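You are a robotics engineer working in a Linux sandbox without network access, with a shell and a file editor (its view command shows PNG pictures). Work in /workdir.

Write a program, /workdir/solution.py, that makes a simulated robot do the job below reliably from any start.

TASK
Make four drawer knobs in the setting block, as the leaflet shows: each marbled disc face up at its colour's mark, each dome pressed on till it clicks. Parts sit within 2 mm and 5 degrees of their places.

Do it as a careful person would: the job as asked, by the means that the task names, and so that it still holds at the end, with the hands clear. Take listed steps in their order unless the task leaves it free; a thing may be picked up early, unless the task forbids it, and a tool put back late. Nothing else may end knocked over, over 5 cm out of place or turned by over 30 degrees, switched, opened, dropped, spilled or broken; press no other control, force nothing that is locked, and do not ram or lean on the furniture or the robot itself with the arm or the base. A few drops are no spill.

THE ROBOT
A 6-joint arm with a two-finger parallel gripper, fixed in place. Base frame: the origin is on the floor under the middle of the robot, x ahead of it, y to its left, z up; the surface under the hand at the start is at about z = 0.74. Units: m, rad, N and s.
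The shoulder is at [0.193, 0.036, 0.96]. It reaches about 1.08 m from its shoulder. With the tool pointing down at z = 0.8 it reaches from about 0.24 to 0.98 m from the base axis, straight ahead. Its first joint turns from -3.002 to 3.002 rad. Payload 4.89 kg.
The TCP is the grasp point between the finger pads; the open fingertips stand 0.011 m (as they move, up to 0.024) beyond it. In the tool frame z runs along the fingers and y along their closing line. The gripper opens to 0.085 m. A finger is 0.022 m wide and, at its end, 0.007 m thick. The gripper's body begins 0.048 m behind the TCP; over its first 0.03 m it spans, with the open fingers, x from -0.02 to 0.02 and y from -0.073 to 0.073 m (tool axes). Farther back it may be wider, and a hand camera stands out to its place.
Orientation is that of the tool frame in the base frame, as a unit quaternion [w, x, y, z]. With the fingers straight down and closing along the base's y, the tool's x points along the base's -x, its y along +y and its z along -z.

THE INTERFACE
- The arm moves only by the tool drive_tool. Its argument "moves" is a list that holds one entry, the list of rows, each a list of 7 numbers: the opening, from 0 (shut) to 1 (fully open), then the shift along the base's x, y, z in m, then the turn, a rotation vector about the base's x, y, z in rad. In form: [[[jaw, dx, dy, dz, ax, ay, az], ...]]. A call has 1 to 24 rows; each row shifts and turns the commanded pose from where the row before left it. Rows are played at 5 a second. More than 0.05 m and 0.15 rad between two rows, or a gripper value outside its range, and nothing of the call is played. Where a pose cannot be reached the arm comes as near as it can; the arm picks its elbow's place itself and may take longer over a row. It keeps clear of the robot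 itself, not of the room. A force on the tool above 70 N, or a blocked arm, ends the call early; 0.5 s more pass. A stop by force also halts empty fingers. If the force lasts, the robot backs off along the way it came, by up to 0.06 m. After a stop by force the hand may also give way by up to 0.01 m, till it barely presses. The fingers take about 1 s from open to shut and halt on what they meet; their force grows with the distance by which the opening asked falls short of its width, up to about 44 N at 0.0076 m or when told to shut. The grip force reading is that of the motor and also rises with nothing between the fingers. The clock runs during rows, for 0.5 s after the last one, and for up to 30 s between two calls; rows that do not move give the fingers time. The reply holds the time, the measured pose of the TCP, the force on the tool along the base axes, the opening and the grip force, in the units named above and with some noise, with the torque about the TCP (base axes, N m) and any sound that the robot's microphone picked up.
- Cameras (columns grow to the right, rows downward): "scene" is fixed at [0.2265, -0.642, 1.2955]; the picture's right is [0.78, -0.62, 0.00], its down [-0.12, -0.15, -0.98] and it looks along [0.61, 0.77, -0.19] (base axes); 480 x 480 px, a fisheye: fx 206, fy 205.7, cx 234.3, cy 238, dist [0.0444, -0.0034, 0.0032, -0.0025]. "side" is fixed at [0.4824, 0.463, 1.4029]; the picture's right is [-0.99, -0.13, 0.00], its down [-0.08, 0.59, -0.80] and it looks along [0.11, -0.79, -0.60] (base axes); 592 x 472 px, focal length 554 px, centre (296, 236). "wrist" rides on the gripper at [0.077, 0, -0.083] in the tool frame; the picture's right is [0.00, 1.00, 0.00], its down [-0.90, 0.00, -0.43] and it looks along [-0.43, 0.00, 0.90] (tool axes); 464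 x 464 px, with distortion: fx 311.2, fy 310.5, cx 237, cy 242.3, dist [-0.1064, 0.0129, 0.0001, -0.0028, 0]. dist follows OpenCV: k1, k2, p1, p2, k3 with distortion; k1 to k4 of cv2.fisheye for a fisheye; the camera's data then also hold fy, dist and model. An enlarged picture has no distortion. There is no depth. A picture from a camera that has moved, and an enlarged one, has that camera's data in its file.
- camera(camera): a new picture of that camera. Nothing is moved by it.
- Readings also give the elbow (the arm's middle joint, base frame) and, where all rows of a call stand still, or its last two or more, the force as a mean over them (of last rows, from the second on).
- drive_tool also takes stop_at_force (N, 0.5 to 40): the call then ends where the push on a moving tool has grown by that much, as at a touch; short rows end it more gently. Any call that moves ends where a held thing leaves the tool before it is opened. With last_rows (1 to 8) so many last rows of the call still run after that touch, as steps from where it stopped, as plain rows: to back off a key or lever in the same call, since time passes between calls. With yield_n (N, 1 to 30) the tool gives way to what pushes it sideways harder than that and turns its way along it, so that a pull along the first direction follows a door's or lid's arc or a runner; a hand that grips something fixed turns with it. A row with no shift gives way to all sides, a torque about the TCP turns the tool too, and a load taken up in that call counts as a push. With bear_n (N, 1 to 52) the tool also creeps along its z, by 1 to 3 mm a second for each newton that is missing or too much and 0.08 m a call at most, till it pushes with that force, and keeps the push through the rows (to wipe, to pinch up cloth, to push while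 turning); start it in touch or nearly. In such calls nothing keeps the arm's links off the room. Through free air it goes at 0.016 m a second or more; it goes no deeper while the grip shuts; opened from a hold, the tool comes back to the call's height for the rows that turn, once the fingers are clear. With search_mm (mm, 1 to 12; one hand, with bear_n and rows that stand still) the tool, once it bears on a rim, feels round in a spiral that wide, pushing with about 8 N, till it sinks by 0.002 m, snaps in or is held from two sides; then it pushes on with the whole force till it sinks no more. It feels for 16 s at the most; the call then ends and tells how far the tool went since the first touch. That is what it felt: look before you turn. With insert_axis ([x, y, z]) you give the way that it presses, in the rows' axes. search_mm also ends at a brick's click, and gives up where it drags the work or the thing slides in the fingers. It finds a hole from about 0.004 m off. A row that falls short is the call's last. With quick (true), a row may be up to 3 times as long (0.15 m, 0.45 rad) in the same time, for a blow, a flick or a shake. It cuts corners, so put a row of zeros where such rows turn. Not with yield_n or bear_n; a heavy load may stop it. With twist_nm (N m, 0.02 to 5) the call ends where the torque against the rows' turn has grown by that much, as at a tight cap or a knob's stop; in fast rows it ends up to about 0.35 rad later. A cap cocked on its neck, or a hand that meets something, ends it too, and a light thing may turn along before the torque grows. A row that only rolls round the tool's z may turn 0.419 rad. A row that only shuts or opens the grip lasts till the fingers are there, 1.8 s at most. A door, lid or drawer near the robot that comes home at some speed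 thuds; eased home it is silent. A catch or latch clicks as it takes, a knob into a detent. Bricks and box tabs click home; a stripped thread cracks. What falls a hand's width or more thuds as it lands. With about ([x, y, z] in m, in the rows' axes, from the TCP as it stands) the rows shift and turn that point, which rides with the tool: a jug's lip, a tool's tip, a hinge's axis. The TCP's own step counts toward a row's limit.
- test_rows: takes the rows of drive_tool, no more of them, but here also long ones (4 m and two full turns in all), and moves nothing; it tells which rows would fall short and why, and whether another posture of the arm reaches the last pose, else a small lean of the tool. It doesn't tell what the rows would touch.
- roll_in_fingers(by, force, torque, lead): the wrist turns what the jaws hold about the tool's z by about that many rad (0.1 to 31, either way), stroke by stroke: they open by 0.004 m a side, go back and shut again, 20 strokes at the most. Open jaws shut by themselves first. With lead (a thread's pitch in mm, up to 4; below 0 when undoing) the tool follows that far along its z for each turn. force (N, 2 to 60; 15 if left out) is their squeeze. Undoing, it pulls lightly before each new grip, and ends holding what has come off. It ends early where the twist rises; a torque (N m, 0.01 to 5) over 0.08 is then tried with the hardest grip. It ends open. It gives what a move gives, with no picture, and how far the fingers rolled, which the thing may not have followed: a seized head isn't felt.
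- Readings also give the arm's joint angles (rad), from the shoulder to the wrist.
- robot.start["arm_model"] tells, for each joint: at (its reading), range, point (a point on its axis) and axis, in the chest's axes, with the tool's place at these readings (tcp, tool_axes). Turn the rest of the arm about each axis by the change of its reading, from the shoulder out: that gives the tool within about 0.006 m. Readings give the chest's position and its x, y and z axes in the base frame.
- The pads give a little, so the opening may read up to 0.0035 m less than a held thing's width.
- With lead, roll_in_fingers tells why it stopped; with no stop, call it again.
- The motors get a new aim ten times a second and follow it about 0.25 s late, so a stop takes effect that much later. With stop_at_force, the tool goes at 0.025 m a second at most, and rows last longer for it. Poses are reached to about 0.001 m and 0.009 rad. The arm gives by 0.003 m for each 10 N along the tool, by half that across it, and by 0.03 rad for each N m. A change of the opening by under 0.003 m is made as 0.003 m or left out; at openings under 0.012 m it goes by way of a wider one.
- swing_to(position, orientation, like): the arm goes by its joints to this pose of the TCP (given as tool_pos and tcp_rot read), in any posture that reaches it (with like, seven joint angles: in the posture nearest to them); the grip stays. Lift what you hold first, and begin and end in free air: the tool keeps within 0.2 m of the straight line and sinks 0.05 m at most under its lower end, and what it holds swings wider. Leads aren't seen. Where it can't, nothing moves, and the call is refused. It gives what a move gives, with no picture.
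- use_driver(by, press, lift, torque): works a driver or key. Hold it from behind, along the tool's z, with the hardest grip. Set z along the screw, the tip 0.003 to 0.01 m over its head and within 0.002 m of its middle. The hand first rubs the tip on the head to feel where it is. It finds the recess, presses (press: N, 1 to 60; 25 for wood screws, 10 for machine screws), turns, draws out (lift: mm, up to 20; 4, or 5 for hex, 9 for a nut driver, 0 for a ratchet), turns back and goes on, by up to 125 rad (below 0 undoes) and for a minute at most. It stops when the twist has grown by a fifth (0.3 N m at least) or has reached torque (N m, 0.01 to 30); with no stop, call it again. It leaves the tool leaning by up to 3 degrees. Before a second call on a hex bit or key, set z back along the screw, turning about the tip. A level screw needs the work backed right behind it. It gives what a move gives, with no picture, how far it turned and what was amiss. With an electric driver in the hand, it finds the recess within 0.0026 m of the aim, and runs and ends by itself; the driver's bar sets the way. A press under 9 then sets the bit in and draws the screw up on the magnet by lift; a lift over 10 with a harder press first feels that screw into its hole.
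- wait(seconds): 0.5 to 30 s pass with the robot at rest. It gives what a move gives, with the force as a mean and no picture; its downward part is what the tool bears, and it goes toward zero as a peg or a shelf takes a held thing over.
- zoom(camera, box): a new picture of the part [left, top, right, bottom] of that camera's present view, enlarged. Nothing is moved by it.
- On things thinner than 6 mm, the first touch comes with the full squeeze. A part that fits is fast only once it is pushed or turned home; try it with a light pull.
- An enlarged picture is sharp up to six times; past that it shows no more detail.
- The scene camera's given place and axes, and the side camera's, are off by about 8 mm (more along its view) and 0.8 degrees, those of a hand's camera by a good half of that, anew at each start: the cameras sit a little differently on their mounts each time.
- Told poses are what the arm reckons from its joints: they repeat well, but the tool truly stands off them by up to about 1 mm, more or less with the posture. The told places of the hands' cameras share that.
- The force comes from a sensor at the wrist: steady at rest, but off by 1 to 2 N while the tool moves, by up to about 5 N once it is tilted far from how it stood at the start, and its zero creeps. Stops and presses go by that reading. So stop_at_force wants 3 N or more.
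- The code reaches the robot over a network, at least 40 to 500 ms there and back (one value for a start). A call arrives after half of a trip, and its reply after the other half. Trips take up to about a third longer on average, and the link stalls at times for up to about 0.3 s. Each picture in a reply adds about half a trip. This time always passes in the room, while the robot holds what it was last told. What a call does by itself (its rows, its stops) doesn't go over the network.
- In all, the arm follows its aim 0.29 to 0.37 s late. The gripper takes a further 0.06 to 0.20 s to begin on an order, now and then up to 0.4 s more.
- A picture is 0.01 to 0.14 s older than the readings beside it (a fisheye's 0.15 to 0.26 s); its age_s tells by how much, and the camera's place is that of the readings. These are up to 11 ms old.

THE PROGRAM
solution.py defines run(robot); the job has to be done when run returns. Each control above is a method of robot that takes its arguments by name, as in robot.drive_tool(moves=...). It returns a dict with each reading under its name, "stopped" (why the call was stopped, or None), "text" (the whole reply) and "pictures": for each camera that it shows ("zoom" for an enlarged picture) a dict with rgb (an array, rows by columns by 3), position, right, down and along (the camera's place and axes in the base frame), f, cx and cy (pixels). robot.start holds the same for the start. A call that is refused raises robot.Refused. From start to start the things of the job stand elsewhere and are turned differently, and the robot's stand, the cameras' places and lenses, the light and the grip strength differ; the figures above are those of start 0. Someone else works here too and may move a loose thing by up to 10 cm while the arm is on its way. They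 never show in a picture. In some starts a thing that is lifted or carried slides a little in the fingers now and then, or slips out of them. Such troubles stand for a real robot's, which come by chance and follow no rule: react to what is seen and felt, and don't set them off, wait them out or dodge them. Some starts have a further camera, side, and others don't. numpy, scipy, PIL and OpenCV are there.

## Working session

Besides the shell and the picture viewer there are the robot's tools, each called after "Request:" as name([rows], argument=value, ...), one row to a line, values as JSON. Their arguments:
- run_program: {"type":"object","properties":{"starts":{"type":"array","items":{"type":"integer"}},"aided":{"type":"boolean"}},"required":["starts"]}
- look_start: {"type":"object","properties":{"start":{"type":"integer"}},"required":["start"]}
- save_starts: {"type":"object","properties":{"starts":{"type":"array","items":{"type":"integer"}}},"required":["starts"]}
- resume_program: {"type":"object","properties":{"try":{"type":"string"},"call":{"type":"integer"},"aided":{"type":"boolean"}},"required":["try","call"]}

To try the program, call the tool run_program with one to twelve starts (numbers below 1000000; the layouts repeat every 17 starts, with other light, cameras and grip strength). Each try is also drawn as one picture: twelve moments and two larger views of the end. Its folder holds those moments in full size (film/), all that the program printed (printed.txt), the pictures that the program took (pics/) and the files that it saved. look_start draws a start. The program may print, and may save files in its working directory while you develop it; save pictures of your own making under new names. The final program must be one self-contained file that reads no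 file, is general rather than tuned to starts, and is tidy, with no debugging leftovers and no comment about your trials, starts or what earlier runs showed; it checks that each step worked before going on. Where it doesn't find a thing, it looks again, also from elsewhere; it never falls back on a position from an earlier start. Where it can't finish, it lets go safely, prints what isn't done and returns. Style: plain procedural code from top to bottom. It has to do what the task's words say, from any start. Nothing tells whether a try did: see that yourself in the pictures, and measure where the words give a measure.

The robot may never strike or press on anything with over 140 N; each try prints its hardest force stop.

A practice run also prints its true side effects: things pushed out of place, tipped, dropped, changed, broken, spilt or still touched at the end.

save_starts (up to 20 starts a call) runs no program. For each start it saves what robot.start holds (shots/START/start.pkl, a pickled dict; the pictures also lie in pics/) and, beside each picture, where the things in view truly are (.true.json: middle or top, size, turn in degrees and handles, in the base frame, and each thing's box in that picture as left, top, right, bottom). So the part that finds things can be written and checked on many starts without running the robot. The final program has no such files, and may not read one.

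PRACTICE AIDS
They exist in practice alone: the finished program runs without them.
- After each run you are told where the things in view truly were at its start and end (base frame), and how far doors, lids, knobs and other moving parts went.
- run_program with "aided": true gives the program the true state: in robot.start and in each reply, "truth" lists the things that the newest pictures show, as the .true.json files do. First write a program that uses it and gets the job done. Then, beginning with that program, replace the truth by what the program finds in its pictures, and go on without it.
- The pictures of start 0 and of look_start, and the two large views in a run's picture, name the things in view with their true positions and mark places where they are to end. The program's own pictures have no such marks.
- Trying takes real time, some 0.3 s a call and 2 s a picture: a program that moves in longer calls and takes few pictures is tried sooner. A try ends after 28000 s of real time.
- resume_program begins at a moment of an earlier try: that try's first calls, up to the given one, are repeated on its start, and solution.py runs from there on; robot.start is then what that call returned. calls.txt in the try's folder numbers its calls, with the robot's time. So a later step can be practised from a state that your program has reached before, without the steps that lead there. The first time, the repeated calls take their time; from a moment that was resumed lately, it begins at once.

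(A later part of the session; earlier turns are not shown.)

Request:
run_program(starts=[100,101,102,103,104,105,106,107,108,109,110,111])

```text
start 100: the program ran to its end; ended at 1137 s after 701 calls; force stops 0; side effects: none; picture: runs/018_start100/film.png
truly, at the start (base frame, m): knob setting block middle [0.566, -0.363, 0.756], turned -130.0 degrees; brass knob blank middle [0.913, -0.079, 0.754], turned -160.0 degrees; teal marbled disc middle [0.743, -0.155, 0.76], turned -135.0 degrees; brass knob blank middle [0.84, -0.166, 0.766], turned -135.0 degrees; purple marbled disc middle [0.825, -0.073, 0.76], turned -85.0 degrees; brass knob blank middle [0.795, -0.21, 0.766], turned -135.0 degrees; pink marbled disc middle [0.702, -0.196, 0.76], turned -35.0 degrees; brass knob blank middle [0.751, -0.255, 0.766], turned -135.0 degrees; gold marbled disc middle [0.784, -0.114, 0.76], turned 15.0 degrees; clear dome middle [0.337, -0.465, 0.753], turned -130.0 degrees; clear dome middle [0.281, -0.588, 0.757], turned 42.0 degrees; clear dome middle [0.483, -0.561, 0.754], turned 83.0 degrees; clear dome middle [0.309, -0.629, 0.757], turned -53.0 degrees; blanks board middle [0.791, -0.161, 0.75], turned -135.0 degrees
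truly, at the end (base frame, m): knob setting block middle [0.565, -0.363, 0.756], turned -129.0 degrees; brass knob blank middle [0.63, -0.297, 0.775], turned 129.0 degrees; teal marbled disc middle [0.63, -0.297, 0.784], turned -149.0 degrees; brass knob blank middle [0.552, -0.392, 0.775], turned -165.0 degrees; purple marbled disc middle [0.59, -0.344, 0.784], turned -132.0 degrees; brass knob blank middle [0.513, -0.44, 0.775], turned 176.0 degrees; pink marbled disc middle [0.552, -0.392, 0.784], turned -64.0 degrees; brass knob blank middle [0.591, -0.344, 0.775], turned -155.0 degrees; gold marbled disc middle [0.512, -0.44, 0.784], turned -28.0 degrees; clear dome middle [0.552, -0.392, 0.795], turned -124.0 degrees; clear dome middle [0.63, -0.297, 0.795], turned 90.0 degrees; clear dome middle [0.513, -0.44, 0.795], turned 74.0 degrees; clear dome middle [0.591, -0.344, 0.795], turned -23.0 degrees; knob leaflet middle [0.744, -0.571, 0.873], turned -126.0 degrees; dome board middle [0.36, -0.552, 0.749], turned -146.0 degrees; blanks board middle [0.791, -0.161, 0.75], turned -135.0 degrees
truly, parts that move: gold bottle lid turns from 0 (shut) to 150 (open) degrees: 0 at the start, 0 to 0 on the way, 0 at the end
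Trying again: the part slipped from the fingers.
Trying again: the dome was not gripped as planned.
All four knobs are made.

start 101: the program ran to its end; ended at 1016 s after 713 calls; force stops 0; side effects: none; picture: runs/018_start101/film.png
truly, at the start (base frame, m): knob setting block middle [0.559, 0.204, 0.756], turned -16.0 degrees; brass knob blank middle [0.607, 0.579, 0.766], turned -89.0 degrees; teal marbled disc middle [0.533, 0.455, 0.76], turned -89.0 degrees; brass knob blank middle [0.608, 0.517, 0.766], turned -89.0 degrees; purple marbled disc middle [0.531, 0.571, 0.76], turned -39.0 degrees; brass knob blank middle [0.636, 0.455, 0.766], turned 109.0 degrees; pink marbled disc middle [0.534, 0.397, 0.76], turned 11.0 degrees; brass knob blank middle [0.61, 0.391, 0.766], turned -89.0 degrees; gold marbled disc middle [0.532, 0.513, 0.76], turned 61.0 degrees; clear dome middle [0.429, 0.019, 0.748], turned -150.0 degrees; clear dome middle [0.394, -0.101, 0.748], turned 88.0 degrees; clear dome middle [0.583, 0.0, 0.763], turned 3.0 degrees; clear dome middle [0.542, -0.087, 0.757], turned 94.0 degrees; dome board middle [0.534, -0.069, 0.749], turned -106.0 degrees; clean stir stick middle [0.704, -0.311, 0.839], turned 171.0 degrees; clean stir stick middle [0.677, -0.343, 0.839], turned -69.0 degrees
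truly, at the end (base frame, m): knob setting block middle [0.559, 0.204, 0.756], turned -16.0 degrees; brass knob blank middle [0.591, 0.204, 0.775], turned -118.0 degrees; teal marbled disc middle [0.472, 0.238, 0.784], turned -110.0 degrees; brass knob blank middle [0.651, 0.187, 0.775], turned -110.0 degrees; purple marbled disc middle [0.532, 0.221, 0.784], turned -69.0 degrees; brass knob blank middle [0.472, 0.238, 0.775], turned 89.0 degrees; pink marbled disc middle [0.591, 0.204, 0.784], turned -3.0 degrees; brass knob blank middle [0.532, 0.221, 0.775], turned -99.0 degrees; gold marbled disc middle [0.651, 0.188, 0.784], turned 46.0 degrees; clear dome middle [0.651, 0.187, 0.795], turned -45.0 degrees; clear dome middle [0.591, 0.204, 0.795], turned 6.0 degrees; clear dome middle [0.472, 0.238, 0.795], turned 82.0 degrees; clear dome middle [0.532, 0.221, 0.795], turned 136.0 degrees; knob leaflet middle [0.829, 0.255, 0.873], turned -84.0 degrees; dome board middle [0.534, -0.069, 0.749], turned -106.0 degrees; blanks board middle [0.57, 0.485, 0.75], turned -89.0 degrees
truly, parts that move: medium pump slides from 0 (shut) to 18 (open) mm: -0 at the start, -0 to -0 on the way, -0 at the end
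Trying again: the dome is no longer where it was.
All four knobs are made.

start 102: the program ran to its end; ended at 967 s after 591 calls; force stops 0; side effects: none; picture: runs/018_start102/film.png
truly, at the start (base frame, m): knob setting block middle [0.604, -0.298, 0.756], turned -99.0 degrees; brass knob blank middle [0.887, -0.057, 0.766], turned -135.0 degrees; teal marbled disc middle [0.746, -0.089, 0.76], turned -135.0 degrees; brass knob blank middle [0.842, -0.101, 0.766], turned -135.0 degrees; purple marbled disc middle [0.829, -0.008, 0.76], turned -85.0 degrees; brass knob blank middle [0.798, -0.145, 0.766], turned -135.0 degrees; pink marbled disc middle [0.705, -0.13, 0.76], turned -35.0 degrees; brass knob blank middle [0.753, -0.189, 0.766], turned -135.0 degrees; gold marbled disc middle [0.787, -0.049, 0.76], turned 15.0 degrees; clear dome middle [0.442, -0.401, 0.757], turned 78.0 degrees; clear dome middle [0.315, -0.518, 0.757], turned 114.0 degrees; clear dome middle [0.467, -0.501, 0.757], turned -88.0 degrees; clear dome middle [0.401, -0.547, 0.763], turned 24.0 degrees; dome board middle [0.404, -0.488, 0.749], turned -126.0 degrees; clean stir stick middle [0.314, -0.753, 0.839], turned 126.0 degrees; clean stir stick middle [0.271, -0.757, 0.839], turned -114.0 degrees
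truly, at the end (base frame, m): knob setting block middle [0.604, -0.298, 0.756], turned -99.0 degrees; brass knob blank middle [0.617, -0.269, 0.775], turned -165.0 degrees; teal marbled disc middle [0.626, -0.208, 0.784], turned -147.0 degrees; brass knob blank middle [0.607, -0.33, 0.775], turned -165.0 degrees; purple marbled disc middle [0.617, -0.269, 0.784], turned -121.0 degrees; brass knob blank middle [0.598, -0.392, 0.775], turned -176.0 degrees; pink marbled disc middle [0.608, -0.33, 0.784], turned -50.0 degrees; brass knob blank middle [0.626, -0.208, 0.775], turned -135.0 degrees; gold marbled disc middle [0.598, -0.391, 0.784], turned -21.0 degrees; clear dome middle [0.626, -0.208, 0.795], turned 58.0 degrees; clear dome middle [0.598, -0.392, 0.795], turned 144.0 degrees; clear dome middle [0.617, -0.269, 0.795], turned -68.0 degrees; clear dome middle [0.607, -0.33, 0.795], turned 127.0 degrees; knob leaflet middle [0.844, -0.427, 0.873], turned -124.0 degrees; blanks board middle [0.793, -0.096, 0.75], turned -135.0 degrees; dome board middle [0.404, -0.488, 0.749], turned -126.0 degrees
All four knobs are made.

start 103: the program ran to its end; ended at 3339 s after 1967 calls; force stops 0; side effects: none; picture: runs/018_start103/film.png
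truly, at the start (base frame, m): knob setting block middle [0.594, -0.304, 0.756], turned 27.0 degrees; brass knob blank middle [0.884, -0.051, 0.766], turned -135.0 degrees; teal marbled disc middle [0.743, -0.084, 0.76], turned -135.0 degrees; brass knob blank middle [0.872, -0.128, 0.754], turned 114.0 degrees; purple marbled disc middle [0.825, -0.002, 0.76], turned -85.0 degrees; brass knob blank middle [0.795, -0.139, 0.766], turned -135.0 degrees; pink marbled disc middle [0.702, -0.125, 0.76], turned -35.0 degrees; brass knob blank middle [0.751, -0.184, 0.766], turned -135.0 degrees; gold marbled disc middle [0.784, -0.043, 0.76], turned 15.0 degrees; clear dome middle [0.4, -0.427, 0.766], turned -138.0 degrees; clear dome middle [0.282, -0.54, 0.757], turned 165.0 degrees; clear dome middle [0.466, -0.578, 0.748], turned 144.0 degrees; clear dome middle [0.386, -0.59, 0.755], turned -177.0 degrees; dome board middle [0.381, -0.495, 0.749], turned -138.0 degrees
truly, at the end (base frame, m): knob setting block middle [0.594, -0.304, 0.756], turned 27.0 degrees; brass knob blank middle [0.563, -0.312, 0.775], turned -165.0 degrees; teal marbled disc middle [0.508, -0.341, 0.784], turned -173.0 degrees; brass knob blank middle [0.618, -0.283, 0.775], turned 107.0 degrees; purple marbled disc middle [0.563, -0.312, 0.784], turned -117.0 degrees; brass knob blank middle [0.508, -0.34, 0.775], turned -175.0 degrees; pink marbled disc middle [0.619, -0.283, 0.784], turned -51.0 degrees; brass knob blank middle [0.674, -0.255, 0.775], turned -146.0 degrees; gold marbled disc middle [0.673, -0.255, 0.784], turned 61.0 degrees; clear dome middle [0.674, -0.255, 0.795], turned -11.0 degrees; clear dome middle [0.563, -0.312, 0.795], turned -155.0 degrees; clear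 dome middle [0.681, -2.258, 0.008], turned -29.0 degrees; clear dome middle [0.618, -0.283, 0.795], turned 163.0 degrees; knob leaflet middle [0.813, -0.414, 0.873], turned -135.0 degrees; dome board middle [0.381, -0.495, 0.749], turned -138.0 degrees; blanks board middle [0.791, -0.09, 0.75], turned -135.0 degrees
truly, parts that move: gold bottle lid turns from 0 (shut) to 150 (open) degrees: 0 at the start, 0 to 0 on the way, 0 at the end
Trying again: the part slipped from the fingers.
Trying again: the dome does not go in.
Trying again: the part slipped from the fingers.
Trying again: the part slipped from the fingers.
Trying again: there is no room to take a dome.
Trying again: there is no room to take a dome.
Trying again: there is no room to take a dome.
Trying again: there is no room to take a dome.
Trying again: there is no room to take a dome.
Trying again: there is no room to take a dome.
Trying again: there is no room to take a dome.
Trying again: there is no room to take a dome.
Trying again: there is no room to take a dome.
Trying again: there is no room to take a dome.
Trying again: there is no room to take a dome.
Not done: dome of knob 1.

start 104: the program ran to its end; ended at 922 s after 635 calls; force stops 0; side effects: none; picture: runs/018_start104/film.png
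truly, at the start (base frame, m): knob setting block middle [0.52, -0.346, 0.756], turned -43.0 degrees; brass knob blank middle [0.884, -0.051, 0.766], turned -135.0 degrees; teal marbled disc middle [0.743, -0.084, 0.76], turned -135.0 degrees; brass knob blank middle [0.84, -0.095, 0.766], turned -135.0 degrees; purple marbled disc middle [0.825, -0.002, 0.76], turned -85.0 degrees; brass knob blank middle [0.795, -0.139, 0.766], turned -135.0 degrees; pink marbled disc middle [0.702, -0.125, 0.76], turned -35.0 degrees; brass knob blank middle [0.751, -0.184, 0.766], turned -135.0 degrees; gold marbled disc middle [0.784, -0.043, 0.76], turned 15.0 degrees; clear dome middle [0.413, -0.411, 0.757], turned 128.0 degrees; clear dome middle [0.363, -0.477, 0.757], turned -79.0 degrees; clear dome middle [0.488, -0.559, 0.748], turned -152.0 degrees; clear dome middle [0.308, -0.576, 0.757], turned -142.0 degrees; dome board middle [0.367, -0.495, 0.749], turned -137.0 degrees; clean stir stick middle [0.314, -0.753, 0.839], turned 126.0 degrees; stick pot middle [0.294, -0.767, 0.804], turned -45.0 degrees
truly, at the end (base frame, m): knob setting block middle [0.52, -0.346, 0.756], turned -43.0 degrees; brass knob blank middle [0.549, -0.361, 0.775], turned -174.0 degrees; teal marbled disc middle [0.458, -0.277, 0.784], turned -167.0 degrees; brass knob blank middle [0.503, -0.319, 0.775], turned -175.0 degrees; purple marbled disc middle [0.504, -0.319, 0.784], turned -130.0 degrees; brass knob blank middle [0.457, -0.278, 0.775], turned -174.0 degrees; pink marbled disc middle [0.549, -0.361, 0.784], turned -57.0 degrees; brass knob blank middle [0.594, -0.403, 0.775], turned -155.0 degrees; gold marbled disc middle [0.594, -0.404, 0.784], turned -24.0 degrees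; clear dome middle [0.549, -0.361, 0.795], turned -162.0 degrees; clear dome middle [0.457, -0.278, 0.795], turned -89.0 degrees; clear dome middle [0.594, -0.403, 0.795], turned -152.0 degrees; clear dome middle [0.503, -0.319, 0.795], turned -111.0 degrees; dome board middle [0.367, -0.495, 0.749], turned -137.0 degrees; knob leaflet middle [0.861, -0.402, 0.873], turned -125.0 degrees; blanks board middle [0.791, -0.09, 0.75], turned -135.0 degrees
Trying again: the dome is no longer where it was.
All four knobs are made.

start 105: the program ran to its end; ended at 983 s after 665 calls; force stops 0; side effects: none; picture: runs/018_start105/film.png
truly, at the start (base frame, m): knob setting block middle [0.39, -0.56, 0.756], turned -83.0 degrees; brass knob blank middle [0.678, -0.612, 0.766], turned 178.0 degrees; teal marbled disc middle [0.558, -0.532, 0.76], turned 178.0 degrees; brass knob blank middle [0.616, -0.61, 0.766], turned 178.0 degrees; purple marbled disc middle [0.673, -0.536, 0.76], turned -132.0 degrees; brass knob blank middle [0.553, -0.608, 0.766], turned 178.0 degrees; pink marbled disc middle [0.5, -0.531, 0.76], turned -82.0 degrees; brass knob blank middle [0.491, -0.607, 0.766], turned 178.0 degrees; gold marbled disc middle [0.615, -0.534, 0.76], turned -32.0 degrees; clear dome middle [0.088, -0.537, 0.766], turned 177.0 degrees; clear dome middle [-0.019, -0.525, 0.763], turned 172.0 degrees; clear dome middle [0.136, -0.636, 0.757], turned 171.0 degrees; clear dome middle [0.011, -0.624, 0.763], turned 94.0 degrees; blanks board middle [0.585, -0.571, 0.75], turned 178.0 degrees; knob leaflet middle [0.28, -0.831, 0.873], turned -176.0 degrees; dome board middle [0.027, -0.573, 0.749], turned 177.0 degrees
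truly, at the end (base frame, m): knob setting block middle [0.39, -0.56, 0.756], turned -83.0 degrees; brass knob blank middle [0.402, -0.59, 0.775], turned 159.0 degrees; teal marbled disc middle [0.386, -0.466, 0.784], turned 164.0 degrees; brass knob blank middle [0.394, -0.528, 0.775], turned 168.0 degrees; purple marbled disc middle [0.395, -0.529, 0.784], turned -147.0 degrees; brass knob blank middle [0.386, -0.467, 0.775], turned 169.0 degrees; pink marbled disc middle [0.403, -0.59, 0.784], turned -72.0 degrees; brass knob blank middle [0.41, -0.651, 0.775], turned 168.0 degrees; gold marbled disc middle [0.411, -0.652, 0.784], turned -35.0 degrees; clear dome middle [0.41, -0.651, 0.795], turned -152.0 degrees; clear dome middle [0.402, -0.59, 0.795], turned 132.0 degrees; clear dome middle [0.386, -0.467, 0.795], turned -159.0 degrees; clear dome middle [0.394, -0.528, 0.795], turned 66.0 degrees; blanks board middle [0.585, -0.571, 0.75], turned 178.0 degrees; knob leaflet middle [0.28, -0.831, 0.873], turned -176.0 degrees; dome board middle [0.027, -0.573, 0.749], turned 177.0 degrees
All four knobs are made.

start 106: the program ran to its end; ended at 1081 s after 751 calls; force stops 0; side effects: none; picture: runs/018_start106/film.png
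truly, at the start (base frame, m): knob setting block middle [0.62, -0.307, 0.756], turned -160.0 degrees; brass knob blank middle [0.884, -0.051, 0.766], turned -135.0 degrees; teal marbled disc middle [0.743, -0.084, 0.76], turned -135.0 degrees; brass knob blank middle [0.84, -0.095, 0.766], turned -135.0 degrees; purple marbled disc middle [0.825, -0.002, 0.76], turned -85.0 degrees; brass knob blank middle [0.795, -0.139, 0.766], turned -135.0 degrees; pink marbled disc middle [0.702, -0.125, 0.76], turned -35.0 degrees; brass knob blank middle [0.751, -0.184, 0.766], turned -135.0 degrees; gold marbled disc middle [0.784, -0.043, 0.76], turned 15.0 degrees; clear dome middle [0.317, -0.397, 0.748], turned -95.0 degrees; clear dome middle [0.341, -0.526, 0.757], turned -147.0 degrees; clear dome middle [0.458, -0.517, 0.757], turned 123.0 degrees; clear dome middle [0.36, -0.588, 0.757], turned -84.0 degrees; dome board middle [0.389, -0.498, 0.749], turned -138.0 degrees
truly, at the end (base frame, m): knob setting block middle [0.62, -0.307, 0.756], turned -160.0 degrees; brass knob blank middle [0.535, -0.347, 0.775], turned 175.0 degrees; teal marbled disc middle [0.71, -0.283, 0.784], turned -158.0 degrees; brass knob blank middle [0.71, -0.284, 0.775], turned -144.0 degrees; purple marbled disc middle [0.651, -0.305, 0.784], turned -100.0 degrees; brass knob blank middle [0.594, -0.326, 0.775], turned -174.0 degrees; pink marbled disc middle [0.594, -0.326, 0.784], turned -48.0 degrees; brass knob blank middle [0.652, -0.305, 0.775], turned -146.0 degrees; gold marbled disc middle [0.535, -0.347, 0.784], turned -61.0 degrees; clear dome middle [0.535, -0.347, 0.795], turned 141.0 degrees; clear dome middle [0.71, -0.284, 0.795], turned -105.0 degrees; clear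 dome middle [0.594, -0.326, 0.795], turned 153.0 degrees; clear dome middle [0.652, -0.305, 0.795], turned -48.0 degrees; knob leaflet middle [0.824, -0.456, 0.873], turned -123.0 degrees; blanks board middle [0.791, -0.09, 0.75], turned -135.0 degrees; dome board middle [0.389, -0.498, 0.749], turned -138.0 degrees
Trying again: the part slipped from the fingers.
Trying again: the part slipped from the fingers.
Trying again: the dome slid in the fingers.
Trying again: the part slipped from the fingers.
All four knobs are made.

start 107: the program ran to its end; ended at 992 s after 658 calls; force stops 0; side effects: none; picture: runs/018_start107/film.png
truly, at the start (base frame, m): knob setting block middle [0.547, -0.319, 0.756], turned -146.0 degrees; brass knob blank middle [0.848, -0.083, 0.766], turned -135.0 degrees; teal marbled disc middle [0.708, -0.116, 0.76], turned -135.0 degrees; brass knob blank middle [0.804, -0.127, 0.766], turned -135.0 degrees; purple marbled disc middle [0.789, -0.034, 0.76], turned -85.0 degrees; brass knob blank middle [0.76, -0.171, 0.766], turned -135.0 degrees; pink marbled disc middle [0.667, -0.157, 0.76], turned -35.0 degrees; brass knob blank middle [0.741, -0.248, 0.757], turned -67.0 degrees; gold marbled disc middle [0.748, -0.075, 0.76], turned 15.0 degrees; clear dome middle [0.334, -0.395, 0.757], turned -134.0 degrees; clear dome middle [0.275, -0.544, 0.763], turned 151.0 degrees; clear dome middle [0.398, -0.465, 0.762], turned -156.0 degrees; clear dome middle [0.447, -0.565, 0.748], turned 39.0 degrees; blanks board middle [0.755, -0.122, 0.75], turned -135.0 degrees
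truly, at the end (base frame, m): knob setting block middle [0.547, -0.319, 0.756], turned -146.0 degrees; brass knob blank middle [0.474, -0.378, 0.775], turned 165.0 degrees; teal marbled disc middle [0.629, -0.274, 0.784], turned -158.0 degrees; brass knob blank middle [0.577, -0.309, 0.775], turned -166.0 degrees; purple marbled disc middle [0.577, -0.309, 0.784], turned -122.0 degrees; brass knob blank middle [0.526, -0.344, 0.775], turned -165.0 degrees; pink marbled disc middle [0.526, -0.343, 0.784], turned -62.0 degrees; brass knob blank middle [0.629, -0.274, 0.775], turned -67.0 degrees; gold marbled disc middle [0.474, -0.378, 0.784], turned -27.0 degrees; clear dome middle [0.526, -0.344, 0.795], turned -115.0 degrees; clear dome middle [0.577, -0.309, 0.795], turned -136.0 degrees; clear dome middle [0.629, -0.274, 0.795], turned -112.0 degrees; clear dome middle [0.474, -0.378, 0.795], turned 45.0 degrees; knob leaflet middle [0.706, -0.561, 0.873], turned -136.0 degrees; dome board middle [0.333, -0.519, 0.749], turned -123.0 degrees; blanks board middle [0.755, -0.122, 0.75], turned -135.0 degrees
All four knobs are made.

start 108: the program ran to its end; ended at 931 s after 625 calls; force stops 0; side effects: none; picture: runs/018_start108/film.png
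truly, at the start (base frame, m): knob setting block middle [0.655, 0.131, 0.756], turned -7.0 degrees; brass knob blank middle [0.712, 0.524, 0.766], turned -88.0 degrees; teal marbled disc middle [0.641, 0.398, 0.76], turned -88.0 degrees; brass knob blank middle [0.715, 0.462, 0.766], turned -88.0 degrees; purple marbled disc middle [0.636, 0.514, 0.76], turned -38.0 degrees; brass knob blank middle [0.717, 0.399, 0.766], turned -88.0 degrees; pink marbled disc middle [0.643, 0.34, 0.76], turned 12.0 degrees; brass knob blank middle [0.72, 0.336, 0.766], turned -88.0 degrees; gold marbled disc middle [0.639, 0.456, 0.76], turned 62.0 degrees; clear dome middle [0.617, -0.083, 0.762], turned 165.0 degrees; clear dome middle [0.633, -0.165, 0.763], turned 160.0 degrees; clear dome middle [0.739, -0.082, 0.756], turned 53.0 degrees; clear dome middle [0.795, -0.177, 0.748], turned -35.0 degrees; dome board middle [0.67, -0.108, 0.749], turned -77.0 degrees
truly, at the end (base frame, m): knob setting block middle [0.655, 0.131, 0.756], turned -7.0 degrees; brass knob blank middle [0.626, 0.142, 0.775], turned -118.0 degrees; teal marbled disc middle [0.565, 0.15, 0.784], turned -105.0 degrees; brass knob blank middle [0.749, 0.127, 0.775], turned -126.0 degrees; purple marbled disc middle [0.626, 0.142, 0.784], turned -68.0 degrees; brass knob blank middle [0.564, 0.15, 0.775], turned -128.0 degrees; pink marbled disc middle [0.687, 0.134, 0.784], turned -11.0 degrees; brass knob blank middle [0.687, 0.134, 0.775], turned -107.0 degrees; gold marbled disc middle [0.749, 0.127, 0.784], turned 40.0 degrees; clear dome middle [0.564, 0.15, 0.795], turned -104.0 degrees; clear dome middle [0.626, 0.142, 0.795], turned -81.0 degrees; clear dome middle [0.687, 0.134, 0.795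], turned 34.0 degrees; clear dome middle [0.749, 0.127, 0.795], turned -161.0 degrees; knob leaflet middle [0.92, 0.235, 0.873], turned -94.0 degrees; dome board middle [0.67, -0.108, 0.749], turned -77.0 degrees; blanks board middle [0.678, 0.429, 0.75], turned -88.0 degrees
All four knobs are made.

start 109: the program ran to its end; ended at 1678 s after 849 calls; force stops 0; side effects: none; picture: runs/018_start109/film.png
truly, at the start (base frame, m): knob setting block middle [0.506, -0.498, 0.756], turned -140.0 degrees; brass knob blank middle [0.842, -0.287, 0.757], turned 125.0 degrees; teal marbled disc middle [0.672, -0.296, 0.76], turned -135.0 degrees; brass knob blank middle [0.792, -0.337, 0.757], turned -5.0 degrees; purple marbled disc middle [0.754, -0.214, 0.76], turned -85.0 degrees; brass knob blank middle [0.725, -0.352, 0.766], turned -135.0 degrees; pink marbled disc middle [0.631, -0.337, 0.76], turned -35.0 degrees; brass knob blank middle [0.68, -0.396, 0.766], turned -135.0 degrees; gold marbled disc middle [0.713, -0.255, 0.76], turned 15.0 degrees; clear dome middle [0.29, -0.639, 0.757], turned 27.0 degrees; clear dome middle [0.197, -0.658, 0.748], turned -25.0 degrees; clear dome middle [0.313, -0.723, 0.757], turned -40.0 degrees; clear dome middle [0.272, -0.802, 0.757], turned 116.0 degrees; dome board middle [0.322, -0.704, 0.749], turned -127.0 degrees
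truly, at the end (base frame, m): knob setting block middle [0.506, -0.498, 0.756], turned -140.0 degrees; brass knob blank middle [0.488, -0.524, 0.775], turned 108.0 degrees; teal marbled disc middle [0.582, -0.445, 0.784], turned -147.0 degrees; brass knob blank middle [0.535, -0.484, 0.775], turned -25.0 degrees; purple marbled disc middle [0.535, -0.484, 0.784], turned -47.0 degrees; brass knob blank middle [0.44, -0.564, 0.775], turned -165.0 degrees; pink marbled disc middle [0.487, -0.524, 0.784], turned -53.0 degrees; brass knob blank middle [0.582, -0.445, 0.775], turned -144.0 degrees; gold marbled disc middle [0.44, -0.564, 0.784], turned -15.0 degrees; clear dome middle [0.488, -0.524, 0.795], turned -3.0 degrees; clear dome middle [0.44, -0.564, 0.795], turned 38.0 degrees; clear dome middle [0.535, -0.484, 0.795], turned -30.0 degrees; clear dome middle [0.583, -0.445, 0.795], turned -95.0 degrees; knob leaflet middle [0.66, -0.709, 0.873], turned -145.0 degrees; dome board middle [0.322, -0.704, 0.749], turned -127.0 degrees; blanks board middle [0.72, -0.303, 0.75], turned -135.0 degrees
truly, parts that move: berry bottle lid turns from 0 (shut) to 150 (open) degrees: 0 at the start, 0 to 0 on the way, 0 at the end
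Trying again: the part slipped from the fingers.
Trying again: the part slipped from the fingers.
Trying again: the dome slid in the fingers.
All four knobs are made.

start 110: the program ran to its end; ended at 1090 s after 684 calls; force stops 0; side effects: none; picture: runs/018_start110/film.png
truly, at the start (base frame, m): knob setting block middle [0.757, 0.067, 0.756], turned -99.0 degrees; brass knob blank middle [0.874, 0.454, 0.754], turned -162.0 degrees; teal marbled disc middle [0.743, 0.313, 0.76], turned -90.0 degrees; brass knob blank middle [0.819, 0.373, 0.766], turned -90.0 degrees; purple marbled disc middle [0.743, 0.429, 0.76], turned -40.0 degrees; brass knob blank middle [0.819, 0.31, 0.766], turned -90.0 degrees; pink marbled disc middle [0.743, 0.255, 0.76], turned 10.0 degrees; brass knob blank middle [0.819, 0.248, 0.766], turned -90.0 degrees; gold marbled disc middle [0.743, 0.371, 0.76], turned 60.0 degrees; clear dome middle [0.76, -0.124, 0.757], turned -26.0 degrees; clear dome middle [0.783, -0.232, 0.757], turned 87.0 degrees; clear dome middle [0.898, -0.132, 0.748], turned 74.0 degrees; clear dome middle [0.834, -0.297, 0.757], turned 7.0 degrees; dome board middle [0.78, -0.214, 0.749], turned -86.0 degrees
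truly, at the end (base frame, m): knob setting block middle [0.757, 0.067, 0.756], turned -99.0 degrees; brass knob blank middle [0.78, 0.158, 0.775], turned 51.0 degrees; teal marbled disc middle [0.78, 0.158, 0.784], turned -110.0 degrees; brass knob blank middle [0.76, 0.035, 0.775], turned -120.0 degrees; purple marbled disc middle [0.77, 0.096, 0.784], turned -72.0 degrees; brass knob blank middle [0.75, -0.027, 0.775], turned -110.0 degrees; pink marbled disc middle [0.759, 0.035, 0.784], turned 1.0 degrees; brass knob blank middle [0.77, 0.096, 0.775], turned -100.0 degrees; gold marbled disc middle [0.751, -0.027, 0.784], turned 27.0 degrees; clear dome middle [0.78, 0.158, 0.795], turned -46.0 degrees; clear dome middle [0.77, 0.096, 0.795], turned 107.0 degrees; clear dome middle [0.75, -0.027, 0.795], turned 65.0 degrees; clear dome middle [0.76, 0.035, 0.795], turned 27.0 degrees; knob leaflet middle [1.041, 0.158, 0.873], turned -109.0 degrees; blanks board middle [0.781, 0.341, 0.75], turned -90.0 degrees; dome board middle [0.78, -0.214, 0.749], turned -86.0 degrees
All four knobs are made.

start 111: the program ran to its end; ended at 922 s after 646 calls; force stops 0; side effects: none; picture: runs/018_start111/film.png
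truly, at the start (base frame, m): knob setting block middle [0.521, -0.348, 0.756], turned -149.0 degrees; brass knob blank middle [0.851, -0.137, 0.757], turned -33.0 degrees; teal marbled disc middle [0.673, -0.155, 0.76], turned -135.0 degrees; brass knob blank middle [0.769, -0.166, 0.766], turned -135.0 degrees; purple marbled disc middle [0.755, -0.073, 0.76], turned -85.0 degrees; brass knob blank middle [0.725, -0.21, 0.766], turned -135.0 degrees; pink marbled disc middle [0.632, -0.196, 0.76], turned -35.0 degrees; brass knob blank middle [0.68, -0.254, 0.766], turned -135.0 degrees; gold marbled disc middle [0.714, -0.114, 0.76], turned 15.0 degrees; clear dome middle [0.299, -0.53, 0.757], turned -86.0 degrees; clear dome middle [0.295, -0.64, 0.757], turned 153.0 degrees; clear dome middle [0.475, -0.58, 0.748], turned -167.0 degrees; clear dome middle [0.358, -0.615, 0.757], turned 62.0 degrees; knob leaflet middle [0.786, -0.461, 0.873], turned -139.0 degrees; dome board middle [0.317, -0.577, 0.749], turned -130.0 degrees
truly, at the end (base frame, m): knob setting block middle [0.521, -0.348, 0.756], turned -149.0 degrees; brass knob blank middle [0.605, -0.307, 0.775], turned -53.0 degrees; teal marbled disc middle [0.605, -0.307, 0.784], turned -139.0 degrees; brass knob blank middle [0.446, -0.404, 0.775], turned -175.0 degrees; purple marbled disc middle [0.552, -0.339, 0.784], turned -114.0 degrees; brass knob blank middle [0.499, -0.371, 0.775], turned -145.0 degrees; pink marbled disc middle [0.499, -0.372, 0.784], turned -60.0 degrees; brass knob blank middle [0.552, -0.339, 0.775], turned -151.0 degrees; gold marbled disc middle [0.446, -0.404, 0.784], turned -28.0 degrees; clear dome middle [0.552, -0.339, 0.795], turned -26.0 degrees; clear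 dome middle [0.605, -0.307, 0.795], turned -127.0 degrees; clear dome middle [0.446, -0.404, 0.795], turned -85.0 degrees; clear dome middle [0.499, -0.371, 0.795], turned 151.0 degrees; knob leaflet middle [0.786, -0.461, 0.873], turned -139.0 degrees; blanks board middle [0.72, -0.161, 0.75], turned -135.0 degrees; dome board middle [0.317, -0.577, 0.749], turned -130.0 degrees
All four knobs are made.
```

View /workdir/runs/018_start103/film.png

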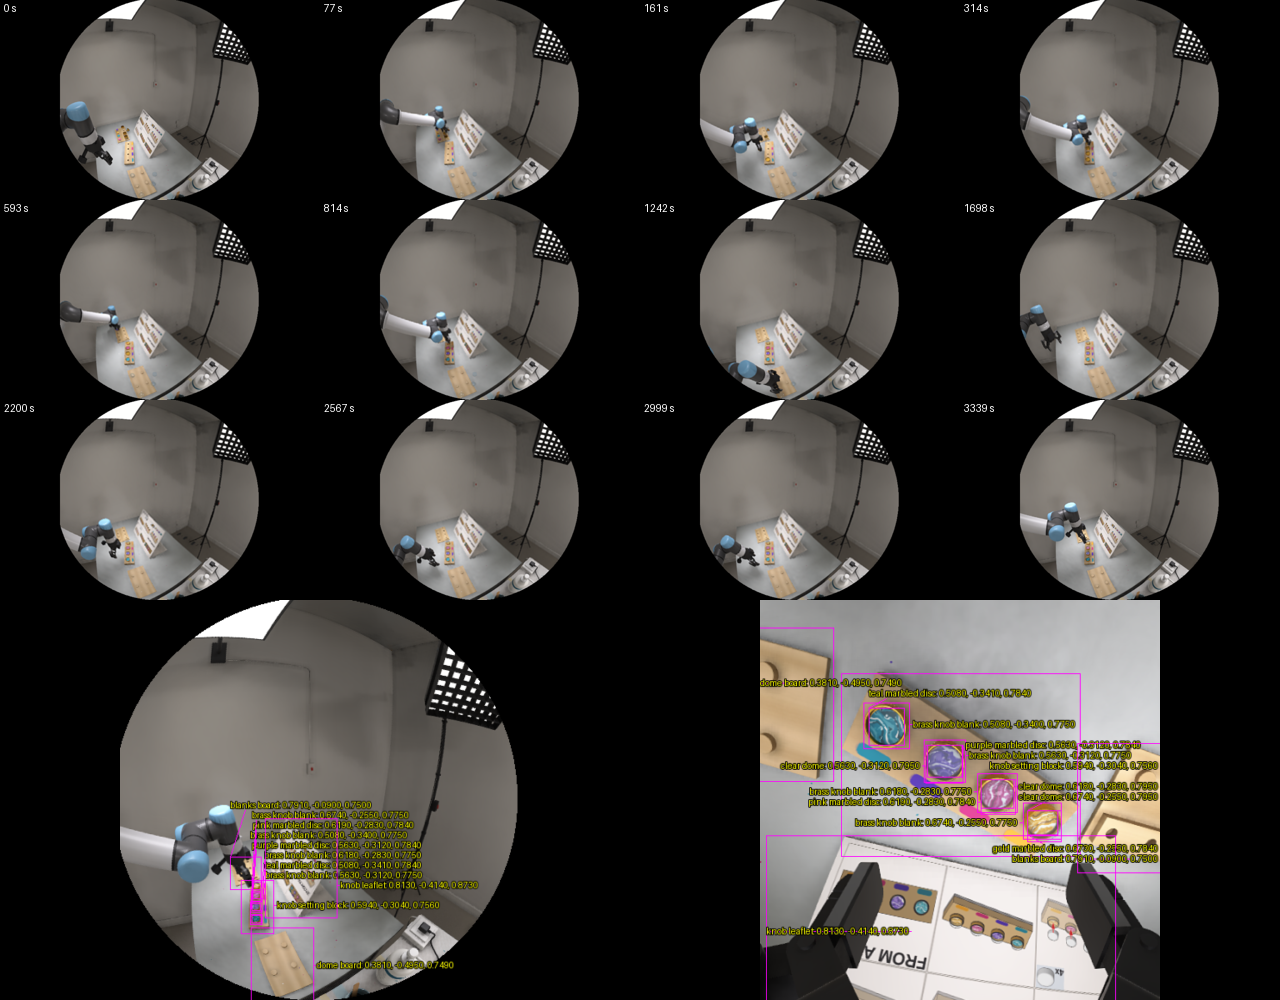

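```bash
cd /workdir && mkdir -p /tmp/src_018 && cp src/*.py solution.py /tmp/src_018/; ls runs/018_start103; ls runs/018_start103/pics | wc -l; head -5 runs/018_start103/calls.txt | cut -c1-300; grep -n -i "left the\|leaves\|stopp\|thud\|slip" runs/018_start103/calls.txt | cut -c1-250 | head -50; cat runs/018_start103/printed.txt | head -30
```

```text
calls.txt
film
film.png
pics
printed.txt
solution.py
1066
1 0.2 s test_rows
2 3.0 s drive_tool
3 3.3 s zoom
4 4.1 s test_rows
5 7.9 s drive_tool
Trying again: the part slipped from the fingers.
Trying again: the dome does not go in.
Trying again: the part slipped from the fingers.
Trying again: the part slipped from the fingers.
Trying again: there is no room to take a dome.
Trying again: there is no room to take a dome.
Trying again: there is no room to take a dome.
Trying again: there is no room to take a dome.
Trying again: there is no room to take a dome.
Trying again: there is no room to take a dome.
Trying again: there is no room to take a dome.
Trying again: there is no room to take a dome.
Trying again: there is no room to take a dome.
Trying again: there is no room to take a dome.
Trying again: there is no room to take a dome.
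Not done: dome of knob 1.
```

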